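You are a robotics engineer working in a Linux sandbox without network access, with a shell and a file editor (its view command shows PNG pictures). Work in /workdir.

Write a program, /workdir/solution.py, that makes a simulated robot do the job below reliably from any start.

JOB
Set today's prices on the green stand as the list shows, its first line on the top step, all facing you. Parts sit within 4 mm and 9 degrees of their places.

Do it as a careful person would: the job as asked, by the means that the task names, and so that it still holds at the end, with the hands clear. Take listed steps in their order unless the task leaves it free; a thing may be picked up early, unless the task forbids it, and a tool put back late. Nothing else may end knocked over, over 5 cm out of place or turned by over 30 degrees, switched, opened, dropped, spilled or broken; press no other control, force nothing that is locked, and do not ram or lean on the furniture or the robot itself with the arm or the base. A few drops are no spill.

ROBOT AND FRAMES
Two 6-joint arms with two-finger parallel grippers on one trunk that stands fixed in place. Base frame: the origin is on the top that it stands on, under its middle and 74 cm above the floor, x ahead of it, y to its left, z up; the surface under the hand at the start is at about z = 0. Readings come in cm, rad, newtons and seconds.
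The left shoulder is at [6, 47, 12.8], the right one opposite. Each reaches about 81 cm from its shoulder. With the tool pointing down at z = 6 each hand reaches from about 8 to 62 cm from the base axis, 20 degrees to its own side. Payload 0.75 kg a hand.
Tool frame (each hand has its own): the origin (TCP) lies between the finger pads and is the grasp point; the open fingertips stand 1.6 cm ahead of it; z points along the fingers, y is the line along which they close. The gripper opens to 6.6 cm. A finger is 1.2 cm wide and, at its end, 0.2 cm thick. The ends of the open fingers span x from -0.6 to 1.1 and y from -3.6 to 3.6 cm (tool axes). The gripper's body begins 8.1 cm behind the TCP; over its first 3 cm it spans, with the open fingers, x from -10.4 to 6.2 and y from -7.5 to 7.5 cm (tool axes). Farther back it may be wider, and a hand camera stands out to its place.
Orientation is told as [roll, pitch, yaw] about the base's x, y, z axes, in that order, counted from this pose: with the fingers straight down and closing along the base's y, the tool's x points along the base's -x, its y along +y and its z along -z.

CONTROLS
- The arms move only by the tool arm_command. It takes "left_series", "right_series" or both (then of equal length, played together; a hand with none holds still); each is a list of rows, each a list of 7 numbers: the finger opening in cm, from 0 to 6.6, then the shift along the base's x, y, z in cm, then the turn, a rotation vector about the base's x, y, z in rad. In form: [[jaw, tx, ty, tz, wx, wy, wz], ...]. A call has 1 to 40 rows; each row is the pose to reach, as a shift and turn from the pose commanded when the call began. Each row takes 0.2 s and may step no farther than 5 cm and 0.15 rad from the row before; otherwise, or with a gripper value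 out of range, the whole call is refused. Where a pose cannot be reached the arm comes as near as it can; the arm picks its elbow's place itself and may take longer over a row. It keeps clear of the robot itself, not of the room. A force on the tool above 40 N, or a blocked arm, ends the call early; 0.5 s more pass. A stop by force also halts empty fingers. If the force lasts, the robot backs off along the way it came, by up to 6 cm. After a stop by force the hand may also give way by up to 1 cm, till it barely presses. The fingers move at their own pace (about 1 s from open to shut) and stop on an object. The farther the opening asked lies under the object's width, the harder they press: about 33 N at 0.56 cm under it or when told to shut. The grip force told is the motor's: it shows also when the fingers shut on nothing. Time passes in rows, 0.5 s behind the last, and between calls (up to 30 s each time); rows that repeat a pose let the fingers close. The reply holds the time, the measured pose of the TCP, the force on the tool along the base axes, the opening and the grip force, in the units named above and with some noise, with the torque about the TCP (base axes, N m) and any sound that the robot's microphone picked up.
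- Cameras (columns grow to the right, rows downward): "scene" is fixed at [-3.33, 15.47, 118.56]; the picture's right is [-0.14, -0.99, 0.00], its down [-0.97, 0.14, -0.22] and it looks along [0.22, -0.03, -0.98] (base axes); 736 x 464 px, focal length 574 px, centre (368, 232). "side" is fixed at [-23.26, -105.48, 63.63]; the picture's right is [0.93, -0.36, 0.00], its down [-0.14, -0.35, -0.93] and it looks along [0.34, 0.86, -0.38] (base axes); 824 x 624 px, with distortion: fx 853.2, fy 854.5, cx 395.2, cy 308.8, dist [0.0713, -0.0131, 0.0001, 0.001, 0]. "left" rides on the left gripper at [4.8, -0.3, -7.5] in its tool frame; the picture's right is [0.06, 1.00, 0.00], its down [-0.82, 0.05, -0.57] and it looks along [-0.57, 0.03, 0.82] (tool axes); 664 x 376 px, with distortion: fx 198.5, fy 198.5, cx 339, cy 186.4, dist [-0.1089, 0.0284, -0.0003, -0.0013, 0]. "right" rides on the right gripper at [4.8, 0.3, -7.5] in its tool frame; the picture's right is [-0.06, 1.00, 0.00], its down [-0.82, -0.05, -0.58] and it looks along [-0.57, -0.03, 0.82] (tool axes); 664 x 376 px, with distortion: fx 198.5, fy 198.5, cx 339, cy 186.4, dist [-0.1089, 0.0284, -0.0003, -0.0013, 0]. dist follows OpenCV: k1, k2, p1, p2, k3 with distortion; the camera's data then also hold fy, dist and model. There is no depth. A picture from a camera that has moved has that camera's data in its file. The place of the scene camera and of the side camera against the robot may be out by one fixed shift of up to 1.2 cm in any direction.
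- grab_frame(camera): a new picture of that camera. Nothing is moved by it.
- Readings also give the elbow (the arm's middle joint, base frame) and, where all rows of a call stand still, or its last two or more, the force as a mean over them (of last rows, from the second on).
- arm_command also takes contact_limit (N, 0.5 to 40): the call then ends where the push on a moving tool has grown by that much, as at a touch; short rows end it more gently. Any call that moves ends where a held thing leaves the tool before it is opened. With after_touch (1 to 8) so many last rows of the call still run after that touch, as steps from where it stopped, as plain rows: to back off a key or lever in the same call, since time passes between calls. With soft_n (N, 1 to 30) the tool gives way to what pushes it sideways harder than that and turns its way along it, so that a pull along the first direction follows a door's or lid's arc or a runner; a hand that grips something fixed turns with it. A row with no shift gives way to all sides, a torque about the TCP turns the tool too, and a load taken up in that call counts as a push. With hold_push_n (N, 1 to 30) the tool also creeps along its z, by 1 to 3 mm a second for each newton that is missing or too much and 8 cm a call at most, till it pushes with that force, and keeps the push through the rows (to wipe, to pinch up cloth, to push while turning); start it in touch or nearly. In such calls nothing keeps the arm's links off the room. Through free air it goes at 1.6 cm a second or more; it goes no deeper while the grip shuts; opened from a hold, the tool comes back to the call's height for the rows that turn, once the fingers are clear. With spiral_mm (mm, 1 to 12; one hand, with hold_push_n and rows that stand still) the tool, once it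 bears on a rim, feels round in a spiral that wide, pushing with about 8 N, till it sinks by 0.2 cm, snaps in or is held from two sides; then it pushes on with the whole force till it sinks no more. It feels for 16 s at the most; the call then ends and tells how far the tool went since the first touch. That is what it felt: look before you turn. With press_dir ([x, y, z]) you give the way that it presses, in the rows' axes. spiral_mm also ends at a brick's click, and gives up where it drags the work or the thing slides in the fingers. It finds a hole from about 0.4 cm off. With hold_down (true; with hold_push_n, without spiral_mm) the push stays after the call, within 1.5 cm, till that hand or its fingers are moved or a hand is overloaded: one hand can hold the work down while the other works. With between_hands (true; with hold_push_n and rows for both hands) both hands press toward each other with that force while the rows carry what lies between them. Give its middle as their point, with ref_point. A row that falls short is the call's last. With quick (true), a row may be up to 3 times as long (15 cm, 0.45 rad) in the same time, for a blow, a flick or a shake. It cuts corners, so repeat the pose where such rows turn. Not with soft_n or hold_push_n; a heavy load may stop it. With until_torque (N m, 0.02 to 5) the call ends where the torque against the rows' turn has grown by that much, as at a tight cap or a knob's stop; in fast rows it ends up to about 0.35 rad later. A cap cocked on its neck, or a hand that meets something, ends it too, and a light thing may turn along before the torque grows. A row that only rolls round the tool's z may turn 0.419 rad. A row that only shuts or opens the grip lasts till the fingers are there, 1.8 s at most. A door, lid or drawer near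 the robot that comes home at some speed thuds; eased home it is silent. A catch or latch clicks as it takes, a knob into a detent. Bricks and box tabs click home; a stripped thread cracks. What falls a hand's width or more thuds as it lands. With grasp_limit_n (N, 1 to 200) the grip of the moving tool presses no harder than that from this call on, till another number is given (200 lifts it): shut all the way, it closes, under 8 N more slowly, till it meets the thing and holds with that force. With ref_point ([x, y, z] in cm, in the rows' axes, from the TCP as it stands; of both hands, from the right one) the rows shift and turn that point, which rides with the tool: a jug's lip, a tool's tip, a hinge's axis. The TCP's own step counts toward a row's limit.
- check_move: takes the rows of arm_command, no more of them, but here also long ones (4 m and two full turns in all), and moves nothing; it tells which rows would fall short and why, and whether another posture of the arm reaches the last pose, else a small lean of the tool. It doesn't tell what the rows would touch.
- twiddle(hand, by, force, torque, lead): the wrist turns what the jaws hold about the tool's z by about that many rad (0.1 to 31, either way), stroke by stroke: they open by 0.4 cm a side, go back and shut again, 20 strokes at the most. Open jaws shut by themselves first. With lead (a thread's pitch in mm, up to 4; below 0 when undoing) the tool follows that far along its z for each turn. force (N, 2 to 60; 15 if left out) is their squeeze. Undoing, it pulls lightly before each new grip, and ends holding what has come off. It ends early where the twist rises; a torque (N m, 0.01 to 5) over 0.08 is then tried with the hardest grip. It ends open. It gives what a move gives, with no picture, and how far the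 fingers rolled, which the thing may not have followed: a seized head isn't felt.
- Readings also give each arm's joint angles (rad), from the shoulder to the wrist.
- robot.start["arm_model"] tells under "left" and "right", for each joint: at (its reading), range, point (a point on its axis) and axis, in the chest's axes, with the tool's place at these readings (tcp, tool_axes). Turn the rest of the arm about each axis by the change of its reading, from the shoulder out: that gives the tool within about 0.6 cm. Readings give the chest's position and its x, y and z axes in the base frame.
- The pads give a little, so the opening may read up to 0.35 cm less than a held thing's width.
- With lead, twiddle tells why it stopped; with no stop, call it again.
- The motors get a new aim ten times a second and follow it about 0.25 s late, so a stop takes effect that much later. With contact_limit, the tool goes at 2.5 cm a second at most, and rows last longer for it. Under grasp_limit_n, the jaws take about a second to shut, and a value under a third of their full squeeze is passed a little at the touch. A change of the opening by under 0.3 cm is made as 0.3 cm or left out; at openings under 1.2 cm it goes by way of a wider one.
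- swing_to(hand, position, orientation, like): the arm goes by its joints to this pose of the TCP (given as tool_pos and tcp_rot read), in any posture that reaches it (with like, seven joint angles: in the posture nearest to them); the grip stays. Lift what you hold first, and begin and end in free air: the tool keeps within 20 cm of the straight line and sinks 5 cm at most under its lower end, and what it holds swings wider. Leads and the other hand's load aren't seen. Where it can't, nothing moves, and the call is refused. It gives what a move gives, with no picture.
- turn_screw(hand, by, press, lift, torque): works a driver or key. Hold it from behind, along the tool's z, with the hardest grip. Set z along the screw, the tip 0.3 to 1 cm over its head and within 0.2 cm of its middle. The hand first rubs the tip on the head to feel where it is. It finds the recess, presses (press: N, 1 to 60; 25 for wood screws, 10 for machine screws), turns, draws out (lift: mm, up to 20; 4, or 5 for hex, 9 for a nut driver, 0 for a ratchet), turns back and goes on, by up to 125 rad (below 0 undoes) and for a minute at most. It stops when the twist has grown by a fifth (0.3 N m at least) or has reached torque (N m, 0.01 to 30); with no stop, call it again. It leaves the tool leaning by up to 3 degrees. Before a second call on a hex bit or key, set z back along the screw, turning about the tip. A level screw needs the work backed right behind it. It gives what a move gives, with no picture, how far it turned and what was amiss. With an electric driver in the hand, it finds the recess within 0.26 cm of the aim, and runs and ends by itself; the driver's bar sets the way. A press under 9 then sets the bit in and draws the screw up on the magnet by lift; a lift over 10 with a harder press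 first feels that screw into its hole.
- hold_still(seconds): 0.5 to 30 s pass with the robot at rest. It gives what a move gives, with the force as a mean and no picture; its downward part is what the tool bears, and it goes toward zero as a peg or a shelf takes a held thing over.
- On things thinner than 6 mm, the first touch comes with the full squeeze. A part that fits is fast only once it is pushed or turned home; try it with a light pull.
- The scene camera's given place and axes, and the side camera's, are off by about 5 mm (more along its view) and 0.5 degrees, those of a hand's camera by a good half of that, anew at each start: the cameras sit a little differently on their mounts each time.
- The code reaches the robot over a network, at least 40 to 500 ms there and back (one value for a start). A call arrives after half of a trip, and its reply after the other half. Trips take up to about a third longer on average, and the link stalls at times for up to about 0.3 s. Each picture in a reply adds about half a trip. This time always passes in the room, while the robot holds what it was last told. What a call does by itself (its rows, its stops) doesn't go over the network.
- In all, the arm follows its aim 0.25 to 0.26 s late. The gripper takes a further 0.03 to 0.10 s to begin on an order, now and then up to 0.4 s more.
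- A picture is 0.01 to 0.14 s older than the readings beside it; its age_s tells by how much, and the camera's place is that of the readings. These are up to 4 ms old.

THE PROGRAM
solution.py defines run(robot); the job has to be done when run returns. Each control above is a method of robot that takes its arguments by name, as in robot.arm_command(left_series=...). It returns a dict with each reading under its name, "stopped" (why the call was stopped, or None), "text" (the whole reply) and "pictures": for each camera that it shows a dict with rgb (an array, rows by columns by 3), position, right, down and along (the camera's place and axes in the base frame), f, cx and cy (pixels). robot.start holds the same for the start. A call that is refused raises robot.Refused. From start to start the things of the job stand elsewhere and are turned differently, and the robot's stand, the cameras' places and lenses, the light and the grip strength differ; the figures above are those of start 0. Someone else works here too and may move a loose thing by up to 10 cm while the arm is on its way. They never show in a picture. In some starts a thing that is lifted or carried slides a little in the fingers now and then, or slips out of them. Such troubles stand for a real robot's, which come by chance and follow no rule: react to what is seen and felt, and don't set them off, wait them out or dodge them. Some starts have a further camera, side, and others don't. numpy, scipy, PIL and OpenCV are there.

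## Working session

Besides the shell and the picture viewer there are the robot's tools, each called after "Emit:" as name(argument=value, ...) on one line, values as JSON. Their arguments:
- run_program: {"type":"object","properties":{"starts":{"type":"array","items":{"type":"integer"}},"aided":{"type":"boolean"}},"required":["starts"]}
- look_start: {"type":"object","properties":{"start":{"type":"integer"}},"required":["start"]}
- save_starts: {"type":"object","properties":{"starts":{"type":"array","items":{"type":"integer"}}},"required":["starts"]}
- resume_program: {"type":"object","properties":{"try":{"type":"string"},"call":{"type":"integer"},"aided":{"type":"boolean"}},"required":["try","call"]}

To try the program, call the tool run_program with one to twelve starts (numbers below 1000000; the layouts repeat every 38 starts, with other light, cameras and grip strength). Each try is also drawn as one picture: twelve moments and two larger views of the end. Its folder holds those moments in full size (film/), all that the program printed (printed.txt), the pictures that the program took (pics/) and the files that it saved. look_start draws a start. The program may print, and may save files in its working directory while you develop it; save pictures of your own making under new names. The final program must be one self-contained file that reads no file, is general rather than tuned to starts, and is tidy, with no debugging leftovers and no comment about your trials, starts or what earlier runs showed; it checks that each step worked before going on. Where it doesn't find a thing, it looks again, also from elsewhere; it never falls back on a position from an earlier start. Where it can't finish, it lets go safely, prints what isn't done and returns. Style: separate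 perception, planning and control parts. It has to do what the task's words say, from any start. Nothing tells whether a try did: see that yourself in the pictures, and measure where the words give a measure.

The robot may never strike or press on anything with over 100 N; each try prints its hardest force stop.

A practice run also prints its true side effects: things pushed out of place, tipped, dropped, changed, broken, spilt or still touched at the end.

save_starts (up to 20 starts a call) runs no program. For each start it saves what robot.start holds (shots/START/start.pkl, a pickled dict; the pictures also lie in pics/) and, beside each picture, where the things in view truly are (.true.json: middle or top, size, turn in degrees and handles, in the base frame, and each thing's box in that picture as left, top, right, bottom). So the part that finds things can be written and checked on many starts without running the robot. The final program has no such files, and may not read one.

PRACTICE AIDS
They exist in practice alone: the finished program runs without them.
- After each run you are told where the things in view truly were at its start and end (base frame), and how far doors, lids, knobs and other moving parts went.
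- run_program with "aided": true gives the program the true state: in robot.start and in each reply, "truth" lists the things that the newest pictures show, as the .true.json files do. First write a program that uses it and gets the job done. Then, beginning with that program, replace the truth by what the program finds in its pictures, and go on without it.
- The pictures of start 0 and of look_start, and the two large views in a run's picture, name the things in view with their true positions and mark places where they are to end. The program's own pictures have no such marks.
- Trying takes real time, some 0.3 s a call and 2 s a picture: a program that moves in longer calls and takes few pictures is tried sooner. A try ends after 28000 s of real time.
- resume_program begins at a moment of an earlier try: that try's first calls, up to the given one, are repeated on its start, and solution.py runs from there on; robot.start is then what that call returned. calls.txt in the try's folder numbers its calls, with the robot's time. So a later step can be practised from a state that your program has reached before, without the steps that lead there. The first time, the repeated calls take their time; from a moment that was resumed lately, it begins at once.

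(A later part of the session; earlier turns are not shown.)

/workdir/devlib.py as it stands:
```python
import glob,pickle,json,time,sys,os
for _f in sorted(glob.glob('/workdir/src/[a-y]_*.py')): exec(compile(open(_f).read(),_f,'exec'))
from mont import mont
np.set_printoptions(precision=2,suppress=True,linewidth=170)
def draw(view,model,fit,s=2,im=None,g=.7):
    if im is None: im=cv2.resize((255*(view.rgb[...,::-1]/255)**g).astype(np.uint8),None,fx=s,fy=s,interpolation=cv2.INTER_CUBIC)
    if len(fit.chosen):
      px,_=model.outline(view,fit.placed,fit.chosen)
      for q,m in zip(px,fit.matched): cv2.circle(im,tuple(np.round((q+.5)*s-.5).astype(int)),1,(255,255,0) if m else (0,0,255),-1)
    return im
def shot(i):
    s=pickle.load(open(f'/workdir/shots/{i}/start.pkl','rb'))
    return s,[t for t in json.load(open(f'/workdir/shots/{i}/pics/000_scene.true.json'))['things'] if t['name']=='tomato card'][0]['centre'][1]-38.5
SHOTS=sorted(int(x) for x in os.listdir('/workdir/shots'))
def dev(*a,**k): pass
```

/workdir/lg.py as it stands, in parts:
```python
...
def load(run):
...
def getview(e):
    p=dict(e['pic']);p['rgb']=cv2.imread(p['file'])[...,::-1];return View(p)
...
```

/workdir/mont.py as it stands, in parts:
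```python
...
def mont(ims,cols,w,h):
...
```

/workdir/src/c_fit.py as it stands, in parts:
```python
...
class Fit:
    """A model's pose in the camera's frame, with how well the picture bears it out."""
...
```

Emit:
run_program(starts=[1,20,7,11,16,31,2,3,4,5,6,8], aided=true)

```text
start 1: the program ran to its end; ended at 429 s after 329 calls; force stops 0; side effects: none; picture: runs/010_start1/film.png
truly, at the start (base frame, cm): tomato card middle [26.2, 43.5, 5.7], turned -90.0 degrees; number one tile middle [21.0, 36.5, 4.5], turned -90.0 degrees; number two tile middle [15.8, -11.5, 3.3], turned -90.0 degrees; number five tile middle [21.0, 31.5, 4.5], turned -90.0 degrees; aubergine card middle [26.2, -23.5, 5.7], turned -90.0 degrees; number one tile middle [21.0, -11.5, 4.5], turned -90.0 degrees; number four tile middle [15.8, 36.5, 3.3], turned -90.0 degrees; number zero tile middle [15.8, 31.5, 3.3], turned -90.0 degrees; carrot card middle [21.0, 43.5, 4.5], turned -90.0 degrees; number zero tile middle [15.8, -16.5, 3.3], turned -90.0 degrees; number seven tile middle [31.4, -16.5, 6.9], turned -90.0 degrees; number five tile middle [26.2, -11.5, 5.7], turned -90.0 degrees; lime card middle [21.0, -23.5, 4.5], turned -90.0 degrees; number zero tile middle [26.2, -16.5, 5.7], turned -90.0 degrees; number eight tile middle [26.2, 36.5, 5.7], turned -90.0 degrees; number zero tile middle [31.4, -11.5, 6.9], turned -90.0 degrees
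truly, at the end (base frame, cm): tomato card middle [26.2, 43.5, 5.7], turned -90.0 degrees; number one tile middle [21.0, 36.5, 4.5], turned -90.0 degrees; number two tile middle [15.8, -11.5, 3.3], turned -90.0 degrees; number five tile middle [21.0, 31.5, 4.5], turned -90.0 degrees; aubergine card middle [26.6, 18.6, 7.8], turned -90.0 degrees; number one tile middle [21.0, -11.5, 4.5], turned -90.0 degrees; number four tile middle [15.8, 36.5, 3.3], turned -90.0 degrees; number zero tile middle [21.3, 10.5, 5.6], turned -90.0 degrees; carrot card middle [21.4, 18.6, 5.6], turned -90.0 degrees; number zero tile middle [16.0, -0.3, 3.4], turned -90.0 degrees; number seven tile middle [21.3, 4.9, 5.6], turned -90.0 degrees; number five tile middle [21.4, -0.3, 5.6], turned -90.0 degrees; lime card middle [16.2, 18.5, 3.4], turned -90.0 degrees; number zero tile middle [16.2, 10.4, 3.4], turned -90.0 degrees; number eight tile middle [16.2, 4.8, 3.4], turned -90.0 degrees; number zero tile middle [31.4, -11.5, 6.9], turned -90.0 degrees
a move of the right arm was refused: row 1 steps farther than a row can; nothing moved
t_go
    self.nudge([0, 0, 3.5, 0, 0, 0], GRASP_TOLERANCE, pace=1.0)
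    ~~~~~~~~~~^^^^^^^^^^^^^^^^^^^^^^^^^^^^^^^^^^^^^^^^^^^^^^^^^
  File "solution.py", line 1132, in nudge
    self.arm.nudge(np.array(step, float), self.hold[:3, 3] if self.piece else np.zeros(3), tolerance, **options)
    ~~~~~~~~~~~~~~^^^^^^^^^^^^^^^^^^^^^^^^^^^^^^^^^^^^^^^^^^^^^^^^^^^^^^^^^^^^^^^^^^^^^^^^^^^^^^^^^^^^^^^^^^^^^^
  File "solution.py", line 1004, in nudge
    self.play(self.commanded(), [self.chain.forward(command + slack + share * wanted)[0] for share in shares])
    ~~~~~~~~~^^^^^^^^^^^^^^^^^^^^^^^^^^^^^^^^^^^^^^^^^^^^^^^^^^^^^^^^^^^^^^^^^^^^^^^^^^^^^^^^^^^^^^^^^^^^^^^^^
  File "solution.py", line 952, in play
    raise Trouble(f"a move of the {self.side} arm was refused: {refusal}") from refusal
<run_path>.Trouble: a move of the right arm was refused: row 1 steps farther than a row can; nothing moved

cpu 25

start 20: the program ran to its end; ended at 804 s after 581 calls; force stops 0; side effects: none; picture: runs/010_start20/film.png
truly, at the start (base frame, cm): tomato card middle [26.2, 38.5, 5.7], turned -90.0 degrees; number one tile middle [21.0, 31.5, 4.5], turned -90.0 degrees; number two tile middle [15.8, -16.5, 3.3], turned -90.0 degrees; number five tile middle [21.0, 26.5, 4.5], turned -90.0 degrees; aubergine card middle [26.2, -28.5, 5.7], turned -90.0 degrees; number one tile middle [21.0, -16.5, 4.5], turned -90.0 degrees; number four tile middle [15.8, 31.5, 3.3], turned -90.0 degrees; number zero tile middle [15.8, 26.5, 3.3], turned -90.0 degrees; carrot card middle [21.0, 38.5, 4.5], turned -90.0 degrees; number zero tile middle [15.8, -21.5, 3.3], turned -90.0 degrees; number seven tile middle [31.4, -21.5, 6.9], turned -90.0 degrees; number five tile middle [26.2, -16.5, 5.7], turned -90.0 degrees; lime card middle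 [21.0, -28.5, 4.5], turned -90.0 degrees; number zero tile middle [26.2, -21.5, 5.7], turned -90.0 degrees; number eight tile middle [26.2, 31.5, 5.7], turned -90.0 degrees; number zero tile middle [31.4, -16.5, 6.9], turned -90.0 degrees
truly, at the end (base frame, cm): tomato card middle [31.8, 13.6, 10.0], turned -90.0 degrees; number one tile middle [31.8, 5.6, 10.0], turned -90.0 degrees; number two tile middle [31.8, -0.1, 10.0], turned -90.0 degrees; number five tile middle [21.3, -5.3, 5.6], turned -90.0 degrees; aubergine card middle [26.5, 13.4, 7.8], turned -90.0 degrees; number one tile middle [26.5, 5.4, 7.8], turned -90.0 degrees; number four tile middle [26.8, 0.0, 7.8], turned -90.0 degrees; number zero tile middle [21.3, 5.6, 5.6], turned -90.0 degrees; carrot card middle [21.4, 13.6, 5.6], turned -90.0 degrees; number zero tile middle [16.2, -5.4, 3.4], turned -90.0 degrees; number seven tile middle [21.4, -0.2, 5.6], turned -90.0 degrees; number five tile middle [31.8, -5.2, 10.0], turned -90.0 degrees; lime card middle [16.2, 13.6, 3.4], turned -90.0 degrees; number zero tile middle [16.2, 5.4, 3.4], turned -90.0 degrees; number eight tile middle [16.1, 0.0, 3.4], turned -90.0 degrees; number zero tile middle [26.6, -5.3, 7.8], turned -90.0 degrees
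cpu 36

start 7: the program ran to its end; ended at 986 s after 627 calls; force stops 0; side effects: none; picture: runs/010_start7/film.png
truly, at the start (base frame, cm): tomato card middle [26.2, 38.5, 5.7], turned -90.0 degrees; number one tile middle [21.0, 31.5, 4.5], turned -90.0 degrees; number two tile middle [15.8, -16.5, 3.3], turned -90.0 degrees; number five tile middle [21.0, 26.5, 4.5], turned -90.0 degrees; aubergine card middle [26.2, -28.5, 5.7], turned -90.0 degrees; number one tile middle [21.0, -16.5, 4.5], turned -90.0 degrees; number four tile middle [15.8, 31.5, 3.3], turned -90.0 degrees; number zero tile middle [15.8, 26.5, 3.3], turned -90.0 degrees; carrot card middle [21.0, 38.5, 4.5], turned -90.0 degrees; number zero tile middle [15.8, -21.5, 3.3], turned -90.0 degrees; number seven tile middle [31.4, -21.5, 6.9], turned -90.0 degrees; number five tile middle [26.2, -16.5, 5.7], turned -90.0 degrees; lime card middle [21.0, -28.5, 4.5], turned -90.0 degrees; number zero tile middle [26.2, -21.5, 5.7], turned -90.0 degrees; number eight tile middle [26.2, 31.5, 5.7], turned -90.0 degrees; number zero tile middle [31.4, -16.5, 6.9], turned -90.0 degrees
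truly, at the end (base frame, cm): tomato card middle [31.8, 13.6, 10.0], turned -90.0 degrees; number one tile middle [31.7, 5.6, 10.0], turned -90.0 degrees; number two tile middle [31.8, -0.1, 10.0], turned -90.0 degrees; number five tile middle [21.4, -5.2, 5.6], turned -90.0 degrees; aubergine card middle [26.6, 13.6, 8.6], turned -90.0 degrees; number one tile middle [26.6, 5.6, 7.8], turned -90.0 degrees; number four tile middle [26.5, -0.2, 7.8], turned -90.0 degrees; number zero tile middle [21.4, 5.5, 5.6], turned -90.0 degrees; carrot card middle [21.4, 13.4, 5.6], turned -90.0 degrees; number zero tile middle [16.2, -5.3, 3.4], turned -90.0 degrees; number seven tile middle [21.4, 0.0, 5.6], turned -90.0 degrees; number five tile middle [31.7, -5.3, 10.0], turned -90.0 degrees; lime card middle [16.2, 13.4, 3.4], turned -90.0 degrees; number zero tile middle [16.2, 5.5, 3.4], turned -90.0 degrees; number eight tile middle [16.2, -0.1, 3.4], turned -90.0 degrees; number zero tile middle [26.8, -5.3, 7.8], turned -90.0 degrees
cpu 38

start 11: the program ran to its end; ended at 1052 s after 583 calls; force stops 0; side effects: none; picture: runs/010_start11/film.png
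truly, at the start (base frame, cm): tomato card middle [26.2, 33.5, 5.7], turned -90.0 degrees; number one tile middle [21.0, 26.5, 4.5], turned -90.0 degrees; number two tile middle [15.8, -21.5, 3.3], turned -90.0 degrees; number five tile middle [21.0, 21.5, 4.5], turned -90.0 degrees; aubergine card middle [26.2, -33.5, 5.7], turned -90.0 degrees; number one tile middle [21.0, -21.5, 4.5], turned -90.0 degrees; number four tile middle [15.8, 26.5, 3.3], turned -90.0 degrees; number zero tile middle [15.8, 21.5, 3.3], turned -90.0 degrees; carrot card middle [21.0, 33.5, 4.5], turned -90.0 degrees; number zero tile middle [15.8, -26.5, 3.3], turned -90.0 degrees; number seven tile middle [31.4, -26.5, 6.9], turned -90.0 degrees; number five tile middle [26.2, -21.5, 5.7], turned -90.0 degrees; lime card middle [21.0, -33.5, 4.5], turned -90.0 degrees; number zero tile middle [26.2, -26.5, 5.7], turned -90.0 degrees; number eight tile middle [26.2, 26.5, 5.7], turned -90.0 degrees; number zero tile middle [31.4, -21.5, 6.9], turned -90.0 degrees
truly, at the end (base frame, cm): tomato card middle [31.8, 8.6, 10.0], turned -90.0 degrees; number one tile middle [31.8, 0.4, 10.0], turned -90.0 degrees; number two tile middle [31.8, -5.0, 10.0], turned -90.0 degrees; number five tile middle [21.4, -10.3, 5.6], turned -90.0 degrees; aubergine card middle [26.6, 8.6, 7.8], turned -90.0 degrees; number one tile middle [26.6, 0.5, 7.8], turned -90.0 degrees; number four tile middle [26.6, -5.2, 7.8], turned -90.0 degrees; number zero tile middle [21.4, 0.5, 5.6], turned -90.0 degrees; carrot card middle [21.6, 8.5, 5.6], turned -90.0 degrees; number zero tile middle [16.2, -10.3, 3.4], turned -90.0 degrees; number seven tile middle [21.3, -5.2, 5.6], turned -90.0 degrees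; number five tile middle [31.9, -10.3, 10.0], turned -90.0 degrees; lime card middle [16.2, 8.6, 3.4], turned -90.0 degrees; number zero tile middle [16.2, 0.5, 3.4], turned -90.0 degrees; number eight tile middle [16.2, -5.1, 3.4], turned -89.0 degrees; number zero tile middle [26.6, -10.4, 7.8], turned -90.0 degrees
cpu 36

start 16: the program ran to its end; ended at 105 s after 45 calls; force stops 0; side effects: none; picture: runs/010_start16/film.png
truly, at the start (base frame, cm): tomato card middle [26.2, 38.5, 5.7], turned -90.0 degrees; number one tile middle [21.0, 31.5, 4.5], turned -90.0 degrees; number two tile middle [15.8, -16.5, 3.3], turned -90.0 degrees; number five tile middle [21.0, 26.5, 4.5], turned -90.0 degrees; aubergine card middle [26.2, -28.5, 5.7], turned -90.0 degrees; number one tile middle [21.0, -16.5, 4.5], turned -90.0 degrees; number four tile middle [15.8, 31.5, 3.3], turned -90.0 degrees; number zero tile middle [15.8, 26.5, 3.3], turned -90.0 degrees; carrot card middle [21.0, 38.5, 4.5], turned -90.0 degrees; number zero tile middle [15.8, -21.5, 3.3], turned -90.0 degrees; number seven tile middle [31.4, -21.5, 6.9], turned -90.0 degrees; number five tile middle [26.2, -16.5, 5.7], turned -90.0 degrees; lime card middle [21.0, -28.5, 4.5], turned -90.0 degrees; number zero tile middle [26.2, -21.5, 5.7], turned -90.0 degrees; number eight tile middle [26.2, 31.5, 5.7], turned -90.0 degrees; number zero tile middle [31.4, -16.5, 6.9], turned -90.0 degrees
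truly, at the end (base frame, cm): tomato card middle [26.2, 38.5, 5.7], turned -90.0 degrees; number one tile middle [21.0, 31.5, 4.5], turned -90.0 degrees; number two tile middle [15.8, -16.5, 3.3], turned -90.0 degrees; number five tile middle [21.0, 26.5, 4.5], turned -90.0 degrees; aubergine card middle [26.2, -28.5, 5.7], turned -90.0 degrees; number one tile middle [21.0, -16.5, 4.5], turned -90.0 degrees; number four tile middle [15.8, 31.5, 3.3], turned -90.0 degrees; number zero tile middle [15.8, 26.5, 3.3], turned -90.0 degrees; carrot card middle [21.0, 38.5, 4.5], turned -90.0 degrees; number zero tile middle [15.8, -21.5, 3.3], turned -90.0 degrees; number seven tile middle [31.4, -21.5, 6.9], turned -90.0 degrees; number five tile middle [26.2, -16.5, 5.7], turned -90.0 degrees; lime card middle [21.0, -28.5, 4.5], turned -90.0 degrees; number zero tile middle [26.2, -21.5, 5.7], turned -90.0 degrees; number eight tile middle [26.2, 31.5, 5.7], turned -90.0 degrees; number zero tile middle [31.4, -16.5, 6.9], turned -90.0 degrees
Traceback (most recent call last):
  File "solution.py", line 1381, in run
    try: _run(_Proxy(robot))
         ~~~~^^^^^^^^^^^^^^^
  File "solution.py", line 1360, in run
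    Job(robot).do()
    ~~~~~~~~~~~~~^^
  File "solution.py", line 1352, in do
    self.read_prices()
    ~~~~~~~~~~~~~~~~^^
  File "solution.py", line 1305, in read_prices
    raise Trouble("the price list cannot be read")
<run_path>.Trouble: the price list cannot be read

cpu 38

start 31: the program ran to its end; ended at 1187 s after 744 calls; force stops 0; side effects: none; picture: runs/010_start31/film.png
truly, at the start (base frame, cm): tomato card middle [26.2, 28.5, 5.7], turned -90.0 degrees; number one tile middle [21.0, 21.5, 4.5], turned -90.0 degrees; number two tile middle [15.8, -26.5, 3.3], turned -90.0 degrees; number five tile middle [21.0, 16.5, 4.5], turned -90.0 degrees; aubergine card middle [26.2, -38.5, 5.7], turned -90.0 degrees; number one tile middle [21.0, -26.5, 4.5], turned -90.0 degrees; number four tile middle [15.8, 21.5, 3.3], turned -90.0 degrees; number zero tile middle [15.8, 16.5, 3.3], turned -90.0 degrees; carrot card middle [21.0, 28.5, 4.5], turned -90.0 degrees; number zero tile middle [15.8, -31.5, 3.3], turned -90.0 degrees; number seven tile middle [31.4, -31.5, 6.9], turned -90.0 degrees; number five tile middle [26.2, -26.5, 5.7], turned -90.0 degrees; lime card middle [21.0, -38.5, 4.5], turned -90.0 degrees; number zero tile middle [26.2, -31.5, 5.7], turned -90.0 degrees; number eight tile middle [26.2, 21.5, 5.7], turned -90.0 degrees; number zero tile middle [31.4, -26.5, 6.9], turned -90.0 degrees
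truly, at the end (base frame, cm): tomato card middle [31.8, 3.5, 10.0], turned -90.0 degrees; number one tile middle [26.7, -4.5, 7.8], turned -90.0 degrees; number two tile middle [31.8, -10.2, 10.0], turned -90.0 degrees; number five tile middle [21.4, -15.2, 5.6], turned -90.0 degrees; aubergine card middle [26.6, 3.5, 7.8], turned -90.0 degrees; number one tile middle [31.8, -4.5, 10.0], turned -90.0 degrees; number four tile middle [26.6, -10.2, 7.8], turned -90.0 degrees; number zero tile middle [16.1, -4.4, 3.4], turned -90.0 degrees; carrot card middle [21.3, 3.6, 5.6], turned -90.0 degrees; number zero tile middle [16.2, -15.3, 3.4], turned -90.0 degrees; number seven tile middle [21.5, -10.0, 5.6], turned -90.0 degrees; number five tile middle [31.8, -15.3, 10.0], turned -90.0 degrees; lime card middle [16.2, 3.4, 3.4], turned -90.0 degrees; number zero tile middle [21.4, -4.5, 5.6], turned -91.0 degrees; number eight tile middle [16.2, -10.2, 3.4], turned -90.0 degrees; number zero tile middle [26.6, -15.3, 7.8], turned -90.0 degrees
cpu 47

start 2: the program ran to its end; ended at 928 s after 796 calls; force stops 0; side effects: none; picture: runs/010_start2/film.png
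truly, at the start (base frame, cm): tomato card middle [26.2, 38.5, 5.7], turned -90.0 degrees; number one tile middle [21.0, 31.5, 4.5], turned -90.0 degrees; number two tile middle [15.8, -16.5, 3.3], turned -90.0 degrees; number five tile middle [21.0, 26.5, 4.5], turned -90.0 degrees; aubergine card middle [26.2, -28.5, 5.7], turned -90.0 degrees; number one tile middle [21.0, -16.5, 4.5], turned -90.0 degrees; number four tile middle [15.8, 31.5, 3.3], turned -90.0 degrees; number zero tile middle [15.8, 26.5, 3.3], turned -90.0 degrees; carrot card middle [21.0, 38.5, 4.5], turned -90.0 degrees; number zero tile middle [15.8, -21.5, 3.3], turned -90.0 degrees; number seven tile middle [31.4, -21.5, 6.9], turned -90.0 degrees; number five tile middle [26.2, -16.5, 5.7], turned -90.0 degrees; lime card middle [21.0, -28.5, 4.5], turned -90.0 degrees; number zero tile middle [26.2, -21.5, 5.7], turned -90.0 degrees; number eight tile middle [26.2, 31.5, 5.7], turned -90.0 degrees; number zero tile middle [31.4, -16.5, 6.9], turned -90.0 degrees
truly, at the end (base frame, cm): tomato card middle [31.8, 13.6, 10.0], turned -90.0 degrees; number one tile middle [31.6, 5.5, 10.0], turned -90.0 degrees; number two tile middle [31.8, -0.1, 10.0], turned -90.0 degrees; number five tile middle [21.4, -5.3, 5.6], turned -90.0 degrees; aubergine card middle [26.6, 13.4, 7.8], turned -90.0 degrees; number one tile middle [26.6, 5.5, 7.8], turned -90.0 degrees; number four tile middle [26.6, -0.1, 7.8], turned -90.0 degrees; number zero tile middle [21.4, 5.5, 5.6], turned -90.0 degrees; carrot card middle [21.4, 13.6, 5.6], turned -90.0 degrees; number zero tile middle [16.2, -5.2, 3.4], turned -90.0 degrees; number seven tile middle [21.3, -0.2, 5.6], turned -90.0 degrees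; number five tile middle [31.8, -5.3, 10.0], turned -90.0 degrees; lime card middle [16.1, 13.5, 3.4], turned -90.0 degrees; number zero tile middle [16.2, 5.4, 3.4], turned -90.0 degrees; number eight tile middle [16.1, 0.0, 3.4], turned -90.0 degrees; number zero tile middle [26.6, -5.4, 7.8], turned -90.0 degrees
the piece does not go into slot 1 of step 3 of the green stand
the right arm was stopped: out of reach
cpu 48

start 3: the program ran to its end; ended at 858 s after 529 calls; force stops 0; side effects: none; picture: runs/010_start3/film.png
truly, at the start (base frame, cm): tomato card middle [26.2, 38.5, 5.7], turned -90.0 degrees; number one tile middle [21.0, 31.5, 4.5], turned -90.0 degrees; number two tile middle [15.8, -16.5, 3.3], turned -90.0 degrees; number five tile middle [21.0, 26.5, 4.5], turned -90.0 degrees; aubergine card middle [26.2, -28.5, 5.7], turned -90.0 degrees; number one tile middle [21.0, -16.5, 4.5], turned -90.0 degrees; number four tile middle [15.8, 31.5, 3.3], turned -90.0 degrees; number zero tile middle [15.8, 26.5, 3.3], turned -90.0 degrees; carrot card middle [21.0, 38.5, 4.5], turned -90.0 degrees; number zero tile middle [15.8, -21.5, 3.3], turned -90.0 degrees; number seven tile middle [31.4, -21.5, 6.9], turned -90.0 degrees; number five tile middle [26.2, -16.5, 5.7], turned -90.0 degrees; lime card middle [21.0, -28.5, 4.5], turned -90.0 degrees; number zero tile middle [26.2, -21.5, 5.7], turned -90.0 degrees; number eight tile middle [26.2, 31.5, 5.7], turned -90.0 degrees; number zero tile middle [31.4, -16.5, 6.9], turned -90.0 degrees
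truly, at the end (base frame, cm): tomato card middle [31.8, 13.5, 10.0], turned -90.0 degrees; number one tile middle [32.0, 5.6, 10.0], turned -90.0 degrees; number two tile middle [31.7, -0.1, 10.0], turned -90.0 degrees; number five tile middle [21.4, -5.2, 5.6], turned -90.0 degrees; aubergine card middle [26.6, 13.6, 7.8], turned -90.0 degrees; number one tile middle [26.6, 5.5, 7.8], turned -91.0 degrees; number four tile middle [26.6, 0.0, 7.8], turned -90.0 degrees; number zero tile middle [21.3, 5.6, 5.6], turned -90.0 degrees; carrot card middle [21.4, 13.6, 5.6], turned -90.0 degrees; number zero tile middle [16.2, -5.3, 3.4], turned -90.0 degrees; number seven tile middle [21.4, -0.1, 5.6], turned -90.0 degrees; number five tile middle [31.8, -5.3, 10.0], turned -90.0 degrees; lime card middle [16.2, 13.4, 3.4], turned -90.0 degrees; number zero tile middle [16.2, 5.6, 3.4], turned -90.0 degrees; number eight tile middle [16.1, -0.1, 3.4], turned -90.0 degrees; number zero tile middle [26.6, -5.3, 7.8], turned -91.0 degrees
cpu 33

start 4: the program ran to its end; ended at 904 s after 561 calls; force stops 0; side effects: none; picture: runs/010_start4/film.png
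truly, at the start (base frame, cm): tomato card middle [26.2, 38.5, 5.7], turned -90.0 degrees; number one tile middle [21.0, 31.5, 4.5], turned -90.0 degrees; number two tile middle [15.8, -16.5, 3.3], turned -90.0 degrees; number five tile middle [21.0, 26.5, 4.5], turned -90.0 degrees; aubergine card middle [26.2, -28.5, 5.7], turned -90.0 degrees; number one tile middle [21.0, -16.5, 4.5], turned -90.0 degrees; number four tile middle [15.8, 31.5, 3.3], turned -90.0 degrees; number zero tile middle [15.8, 26.5, 3.3], turned -90.0 degrees; carrot card middle [21.0, 38.5, 4.5], turned -90.0 degrees; number zero tile middle [15.8, -21.5, 3.3], turned -90.0 degrees; number seven tile middle [31.4, -21.5, 6.9], turned -90.0 degrees; number five tile middle [26.2, -16.5, 5.7], turned -90.0 degrees; lime card middle [21.0, -28.5, 4.5], turned -90.0 degrees; number zero tile middle [26.2, -21.5, 5.7], turned -90.0 degrees; number eight tile middle [26.2, 31.5, 5.7], turned -90.0 degrees; number zero tile middle [31.4, -16.5, 6.9], turned -90.0 degrees
truly, at the end (base frame, cm): tomato card middle [31.7, 13.6, 10.0], turned -90.0 degrees; number one tile middle [31.8, 5.5, 10.0], turned -90.0 degrees; number two tile middle [31.8, -0.1, 10.0], turned -90.0 degrees; number five tile middle [21.4, -5.3, 5.6], turned -90.0 degrees; aubergine card middle [26.6, 13.6, 7.8], turned -90.0 degrees; number one tile middle [26.6, 5.5, 7.8], turned -90.0 degrees; number four tile middle [26.7, -0.1, 7.8], turned -90.0 degrees; number zero tile middle [21.4, 5.6, 5.6], turned -90.0 degrees; carrot card middle [21.4, 13.6, 5.6], turned -90.0 degrees; number zero tile middle [16.2, -5.3, 3.4], turned -90.0 degrees; number seven tile middle [21.4, -0.1, 5.6], turned -90.0 degrees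; number five tile middle [31.7, -5.4, 10.0], turned -90.0 degrees; lime card middle [16.2, 13.6, 3.4], turned -90.0 degrees; number zero tile middle [16.1, 5.5, 3.4], turned -90.0 degrees; number eight tile middle [16.1, -0.1, 3.4], turned -90.0 degrees; number zero tile middle [26.6, -5.3, 7.8], turned -90.0 degrees
cpu 35

start 5: the program ran to its end; ended at 857 s after 539 calls; force stops 0; side effects: none; picture: runs/010_start5/film.png
truly, at the start (base frame, cm): tomato card middle [26.2, 38.5, 5.7], turned -90.0 degrees; number one tile middle [21.0, 31.5, 4.5], turned -90.0 degrees; number two tile middle [15.8, -16.5, 3.3], turned -90.0 degrees; number five tile middle [21.0, 26.5, 4.5], turned -90.0 degrees; aubergine card middle [26.2, -28.5, 5.7], turned -90.0 degrees; number one tile middle [21.0, -16.5, 4.5], turned -90.0 degrees; number four tile middle [15.8, 31.5, 3.3], turned -90.0 degrees; number zero tile middle [15.8, 26.5, 3.3], turned -90.0 degrees; carrot card middle [21.0, 38.5, 4.5], turned -90.0 degrees; number zero tile middle [15.8, -21.5, 3.3], turned -90.0 degrees; number seven tile middle [31.4, -21.5, 6.9], turned -90.0 degrees; number five tile middle [26.2, -16.5, 5.7], turned -90.0 degrees; lime card middle [21.0, -28.5, 4.5], turned -90.0 degrees; number zero tile middle [26.2, -21.5, 5.7], turned -90.0 degrees; number eight tile middle [26.2, 31.5, 5.7], turned -90.0 degrees; number zero tile middle [31.4, -16.5, 6.9], turned -90.0 degrees
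truly, at the end (base frame, cm): tomato card middle [31.8, 13.5, 10.0], turned -90.0 degrees; number one tile middle [31.8, 5.5, 10.0], turned -90.0 degrees; number two tile middle [31.8, -0.1, 10.0], turned -90.0 degrees; number five tile middle [21.4, -5.3, 5.6], turned -90.0 degrees; aubergine card middle [26.6, 13.5, 7.8], turned -90.0 degrees; number one tile middle [26.6, 5.5, 7.8], turned -90.0 degrees; number four tile middle [26.6, 0.0, 7.8], turned -90.0 degrees; number zero tile middle [21.4, 5.5, 5.6], turned -89.0 degrees; carrot card middle [21.4, 13.5, 5.6], turned -90.0 degrees; number zero tile middle [16.2, -5.3, 3.4], turned -90.0 degrees; number seven tile middle [21.4, 0.0, 5.6], turned -90.0 degrees; number five tile middle [31.8, -5.4, 10.0], turned -90.0 degrees; lime card middle [16.2, 13.4, 3.4], turned -90.0 degrees; number zero tile middle [16.3, 5.4, 3.4], turned -90.0 degrees; number eight tile middle [16.2, -0.1, 3.4], turned -90.0 degrees; number zero tile middle [26.6, -5.3, 7.8], turned -90.0 degrees
cpu 39

start 6: the program ran to its end; ended at 95 s after 43 calls; force stops 0; side effects: none; picture: runs/010_start6/film.png
truly, at the start (base frame, cm): tomato card middle [26.2, 38.5, 5.7], turned -90.0 degrees; number one tile middle [21.0, 31.5, 4.5], turned -90.0 degrees; number two tile middle [15.8, -16.5, 3.3], turned -90.0 degrees; number five tile middle [21.0, 26.5, 4.5], turned -90.0 degrees; aubergine card middle [26.2, -28.5, 5.7], turned -90.0 degrees; number one tile middle [21.0, -16.5, 4.5], turned -90.0 degrees; number four tile middle [15.8, 31.5, 3.3], turned -90.0 degrees; number zero tile middle [15.8, 26.5, 3.3], turned -90.0 degrees; carrot card middle [21.0, 38.5, 4.5], turned -90.0 degrees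; number zero tile middle [15.8, -21.5, 3.3], turned -90.0 degrees; number seven tile middle [31.4, -21.5, 6.9], turned -90.0 degrees; number five tile middle [26.2, -16.5, 5.7], turned -90.0 degrees; lime card middle [21.0, -28.5, 4.5], turned -90.0 degrees; number zero tile middle [26.2, -21.5, 5.7], turned -90.0 degrees; number eight tile middle [26.2, 31.5, 5.7], turned -90.0 degrees; number zero tile middle [31.4, -16.5, 6.9], turned -90.0 degrees
truly, at the end (base frame, cm): tomato card middle [26.2, 38.5, 5.7], turned -90.0 degrees; number one tile middle [21.0, 31.5, 4.5], turned -90.0 degrees; number two tile middle [15.8, -16.5, 3.3], turned -90.0 degrees; number five tile middle [21.0, 26.5, 4.5], turned -90.0 degrees; aubergine card middle [26.2, -28.5, 5.7], turned -90.0 degrees; number one tile middle [21.0, -16.5, 4.5], turned -90.0 degrees; number four tile middle [15.8, 31.5, 3.3], turned -90.0 degrees; number zero tile middle [15.8, 26.5, 3.3], turned -90.0 degrees; carrot card middle [21.0, 38.5, 4.5], turned -90.0 degrees; number zero tile middle [15.8, -21.5, 3.3], turned -90.0 degrees; number seven tile middle [31.4, -21.5, 6.9], turned -90.0 degrees; number five tile middle [26.2, -16.5, 5.7], turned -90.0 degrees; lime card middle [21.0, -28.5, 4.5], turned -90.0 degrees; number zero tile middle [26.2, -21.5, 5.7], turned -90.0 degrees; number eight tile middle [26.2, 31.5, 5.7], turned -90.0 degrees; number zero tile middle [31.4, -16.5, 6.9], turned -90.0 degrees
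Traceback (most recent call last):
  File "solution.py", line 1381, in run
    try: _run(_Proxy(robot))
         ~~~~^^^^^^^^^^^^^^^
  File "solution.py", line 1360, in run
    Job(robot).do()
    ~~~~~~~~~~~~~^^
  File "solution.py", line 1352, in do
    self.read_prices()
    ~~~~~~~~~~~~~~~~^^
  File "solution.py", line 1305, in read_prices
    raise Trouble("the price list cannot be read")
<run_path>.Trouble: the price list cannot be read

cpu 35

start 8: the program ran to its end; ended at 138 s after 47 calls; force stops 0; side effects: none; picture: runs/010_start8/film.png
truly, at the start (base frame, cm): tomato card middle [26.2, 38.5, 5.7], turned -90.0 degrees; number one tile middle [21.0, 31.5, 4.5], turned -90.0 degrees; number two tile middle [15.8, -16.5, 3.3], turned -90.0 degrees; number five tile middle [21.0, 26.5, 4.5], turned -90.0 degrees; aubergine card middle [26.2, -28.5, 5.7], turned -90.0 degrees; number one tile middle [21.0, -16.5, 4.5], turned -90.0 degrees; number four tile middle [15.8, 31.5, 3.3], turned -90.0 degrees; number zero tile middle [15.8, 26.5, 3.3], turned -90.0 degrees; carrot card middle [21.0, 38.5, 4.5], turned -90.0 degrees; number zero tile middle [15.8, -21.5, 3.3], turned -90.0 degrees; number seven tile middle [31.4, -21.5, 6.9], turned -90.0 degrees; number five tile middle [26.2, -16.5, 5.7], turned -90.0 degrees; lime card middle [21.0, -28.5, 4.5], turned -90.0 degrees; number zero tile middle [26.2, -21.5, 5.7], turned -90.0 degrees; number eight tile middle [26.2, 31.5, 5.7], turned -90.0 degrees; number zero tile middle [31.4, -16.5, 6.9], turned -90.0 degrees
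truly, at the end (base frame, cm): tomato card middle [26.2, 38.5, 5.7], turned -90.0 degrees; number one tile middle [21.0, 31.5, 4.5], turned -90.0 degrees; number two tile middle [15.8, -16.5, 3.3], turned -90.0 degrees; number five tile middle [21.0, 26.5, 4.5], turned -90.0 degrees; aubergine card middle [26.2, -28.5, 5.7], turned -90.0 degrees; number one tile middle [21.0, -16.5, 4.5], turned -90.0 degrees; number four tile middle [15.8, 31.5, 3.3], turned -90.0 degrees; number zero tile middle [15.8, 26.5, 3.3], turned -90.0 degrees; carrot card middle [21.0, 38.5, 4.5], turned -90.0 degrees; number zero tile middle [15.8, -21.5, 3.3], turned -90.0 degrees; number seven tile middle [31.4, -21.5, 6.9], turned -90.0 degrees; number five tile middle [26.2, -16.5, 5.7], turned -90.0 degrees; lime card middle [21.0, -28.5, 4.5], turned -90.0 degrees; number zero tile middle [26.2, -21.5, 5.7], turned -90.0 degrees; number eight tile middle [26.2, 31.5, 5.7], turned -90.0 degrees; number zero tile middle [31.4, -16.5, 6.9], turned -90.0 degrees
Traceback (most recent call last):
  File "solution.py", line 1381, in run
    try: _run(_Proxy(robot))
         ~~~~^^^^^^^^^^^^^^^
  File "solution.py", line 1360, in run
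    Job(robot).do()
    ~~~~~~~~~~~~~^^
  File "solution.py", line 1352, in do
    self.read_prices()
    ~~~~~~~~~~~~~~~~^^
  File "solution.py", line 1305, in read_prices
    raise Trouble("the price list cannot be read")
<run_path>.Trouble: the price list cannot be read

cpu 60
```

```bash
cd /workdir && python rep.py 010 2>&1 | cut -c1-600; for r in 16 6 8 7; do echo == $r; python lg.py 010_start$r 0 120 list trouble; done
```

```text
== 010_start1 t 429.1 calib [0.74, 1.0, 0.71, 1.0] racks 4 lists 1 share min 0.52
934 trouble text=a move of the right arm was refused: row 1 steps farther than a row can; nothing moved
9 moves, looks 15.0 143:r01/19(0.6 -0.1 -10) 453:r12/16(0.1 -0.4 0) 834:r20/15(0.2 -0.2 -8)
== 010_start11 t 1050.7 calib [0.81, 0.93, 0.81, 0.9, 1.0] racks 4 lists 1 share min 0.65
16 moves, looks 15.5 878:l22/30(0.0 0.1 -4)
== 010_start16 t 104.9 calib [0.72, 0.74, 1.0, 0.81, 1.0] racks 4 lists 12 share min 0.75
0 moves, looks 0.0 
== 010_start2 t 928.4 calib [0.79, 0.85, 1.0, 0.87, 0.93] racks 4 lists 1 share min 0.62
1259 trouble text=the piece does not go into slot 1 of step 3 of the green stand
17 moves, looks 20.7 803:r20/88(0.5 -0.4 -8) 1420:r20/46(0.5 0.5 -5)
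== 010_start20 t 803.6 calib [0.54, 0.79, 0.97, 0.76, 0.84, 1.0] racks 4 lists 1 share min 0.51
16 moves, looks 15.5 52:r00/18(0.0 0.6 -9) 572:r12/13(0.2 -0.6 -2) 851:r20/14(-0.0 -0.1 -3) 1569:l30/16(-0.1 -0.3 4)
== 010_start3 t 857.3 calib [0.76, 0.82, 1.0, 0.82, 1.0] racks 4 lists 1 share min 0.59
16 moves, looks 13.9 336:r03/11(0.0 -0.3 -1) 775:r20/12(0.0 -0.5 0)
== 010_start31 t 1186.0 calib [0.85, 0.94, 0.81, 1.0] racks 4 lists 1 share min 0.57
16 moves, looks 20.6 429:l13/119 2168:r33/13(0.1 -0.3 -0)
== 010_start4 t 903.0 calib [0.75, 0.94, 0.87, 0.94] racks 4 lists 1 share min 0.64
16 moves, looks 14.9 46:r00/22
== 010_start5 t 856.2 calib [0.76, 1.0, 0.69, 0.87, 1.0] racks 4 lists 1 share min 0.59
16 moves, looks 14.2 
== 010_start6 t 95.2 calib [0.78, 0.82, 1.0, 0.96] racks 4 lists 12 share min 0.75
0 moves, looks 0.0 
== 010_start7 t 985.8 calib [0.65, 0.84, 1.0, 0.84, 0.87, 1.0] racks 4 lists 1 share min 0.62
16 moves, looks 16.9 149:r01/25 614:r12/15(0.1 -0.5 -1) 899:r20/37(-0.2 -1.0 -9)
== 010_start8 t 137.6 calib [0.68, 0.75, 1.0, 0.87, 0.85, 1.0] racks 4 lists 12 share min 0.74
0 moves, looks 0.0 
== 16
47 list lines=[((0, 7, 5), 0.96, 22), ((0, 8, 0), 0.95, 101), ((1, 4, 0), 0.94, 284), ((1, 2, 5), 0.94, None)]
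49 list lines=[((0, 7, 5), 0.94, 22), ((1, 2, 5), 0.93, None), ((0, 8, 0), 0.93, 102), ((1, 4, 0), 0.91, 284)]
52 list lines=[((1, 4, 0), 0.95, 283), ((1, 2, 5), 0.95, 3)]
55 list lines=[((1, 2, 5), 0.94, 2), ((1, 4, 0), 0.94, 282)]
58 list lines=[((1, 2, 5), 0.89, 5), ((1, 4, 0), 0.88, None)]
61 list lines=[((1, 2, 5), 0.95, 2), ((1, 4, 0), 0.95, 282), ((0, 7, 5), 0.93, None)]
64 list lines=[((1, 2, 5), 0.95, 3), ((1, 4, 0), 0.94, 282)]
68 list lines=[]
71 list lines=[]
74 list lines=[]
77 list lines=[]
80 list lines=[((1, 2, 5), 0.94, None)]
== 6
44 list lines=[((0, 7, 5), 0.95, 24), ((0, 8, 0), 0.94, 99), ((1, 2, 5), 0.94, None), ((1, 4, 0), 0.94, 289)]
46 list lines=[((0, 8, 0), 0.93, 99), ((1, 2, 5), 0.92, None), ((0, 7, 5), 0.92, 23), ((1, 4, 0), 0.9, None)]
49 list lines=[((1, 2, 5), 0.94, 4), ((1, 4, 0), 0.93, 291)]
52 list lines=[((1, 2, 5), 0.92, 3), ((1, 4, 0), 0.92, 289)]
55 list lines=[((1, 2, 5), 0.87, None), ((1, 4, 0), 0.86, None)]
58 list lines=[((0, 7, 5), 0.96, 23), ((1, 4, 0), 0.96, 290), ((1, 2, 5), 0.95, 3)]
61 list lines=[((1, 4, 0), 0.93, 291), ((1, 2, 5), 0.93, 6)]
65 list lines=[]
68 list lines=[]
71 list lines=[]
74 list lines=[]
77 list lines=[]
== 8
50 list lines=[((0, 8, 0), 0.95, 101), ((0, 7, 5), 0.95, 22), ((1, 4, 0), 0.94, 287), ((1, 2, 5), 0.93, None)]
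52 list lines=[((1, 4, 0), 0.92, None), ((1, 2, 5), 0.92, None), ((0, 8, 0), 0.91, 101), ((0, 7, 5), 0.9, None)]
55 list lines=[((1, 4, 0), 0.94, 288), ((1, 2, 5), 0.92, 3)]
58 list lines=[((1, 4, 0), 0.93, 288), ((1, 2, 5), 0.92, 3)]
61 list lines=[((1, 2, 5), 0.85, None)]
64 list lines=[((0, 7, 5), 0.96, None), ((1, 2, 5), 0.95, 3), ((1, 4, 0), 0.94, 288)]
67 list lines=[((1, 4, 0), 0.94, 288), ((1, 2, 5), 0.93, 4)]
71 list lines=[]
74 list lines=[]
77 list lines=[]
80 list lines=[]
83 list lines=[((1, 4, 0), 0.94, None), ((1, 2, 5), 0.93, None)]
== 7
50 list lines=[((0, 7, 5), 0.93, 22), ((0, 8, 0), 0.93, 69), ((1, 2, 5), 0.93, 2), ((1, 4, 0), 0.92, 286)]
```

```bash
cd /workdir && cat mont.py; cat > show.py <<'E'
"""show.py cols w h RUN:i ... -> raw pictures"""
from lg import *
C={};ims=[]
for a in sys.argv[4:]:
    r,i=a.split(':');L=C.setdefault(r,None) or load(r);C[r]=L
    ims.append(draw(getview(L[int(i)][1]),None,Fit(None),1,g=.8))
cv2.imwrite('v/a.png',mont(ims,*map(int,sys.argv[1:4])))
E
python show.py 3 520 320 010_start16:47 010_start16:49 010_start16:52 010_start16:55 010_start16:58 010_start16:61 010_start16:64 010_start7:50 010_start8:52
```

```text
import cv2,numpy as np,sys
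def mont(ims,cols,w,h):
    rows=(len(ims)+cols-1)//cols
    M=np.zeros((rows*h,cols*w,3),np.uint8)
    for i,im in enumerate(ims):
        s=min(w/im.shape[1],h/im.shape[0])
        r=cv2.resize(im,(int(im.shape[1]*s),int(im.shape[0]*s)),interpolation=cv2.INTER_AREA if s<1 else cv2.INTER_CUBIC)
        if r.ndim==2: r=np.dstack([r]*3)
        M[(i//cols)*h:(i//cols)*h+r.shape[0],(i%cols)*w:(i%cols)*w+r.shape[1]]=r
    return M
if __name__=='__main__':
    out,cols,w,h=sys.argv[1],*map(int,sys.argv[2:5])
    cv2.imwrite(out,mont([cv2.imread(f) for f in sys.argv[5:]],cols,w,h))
```

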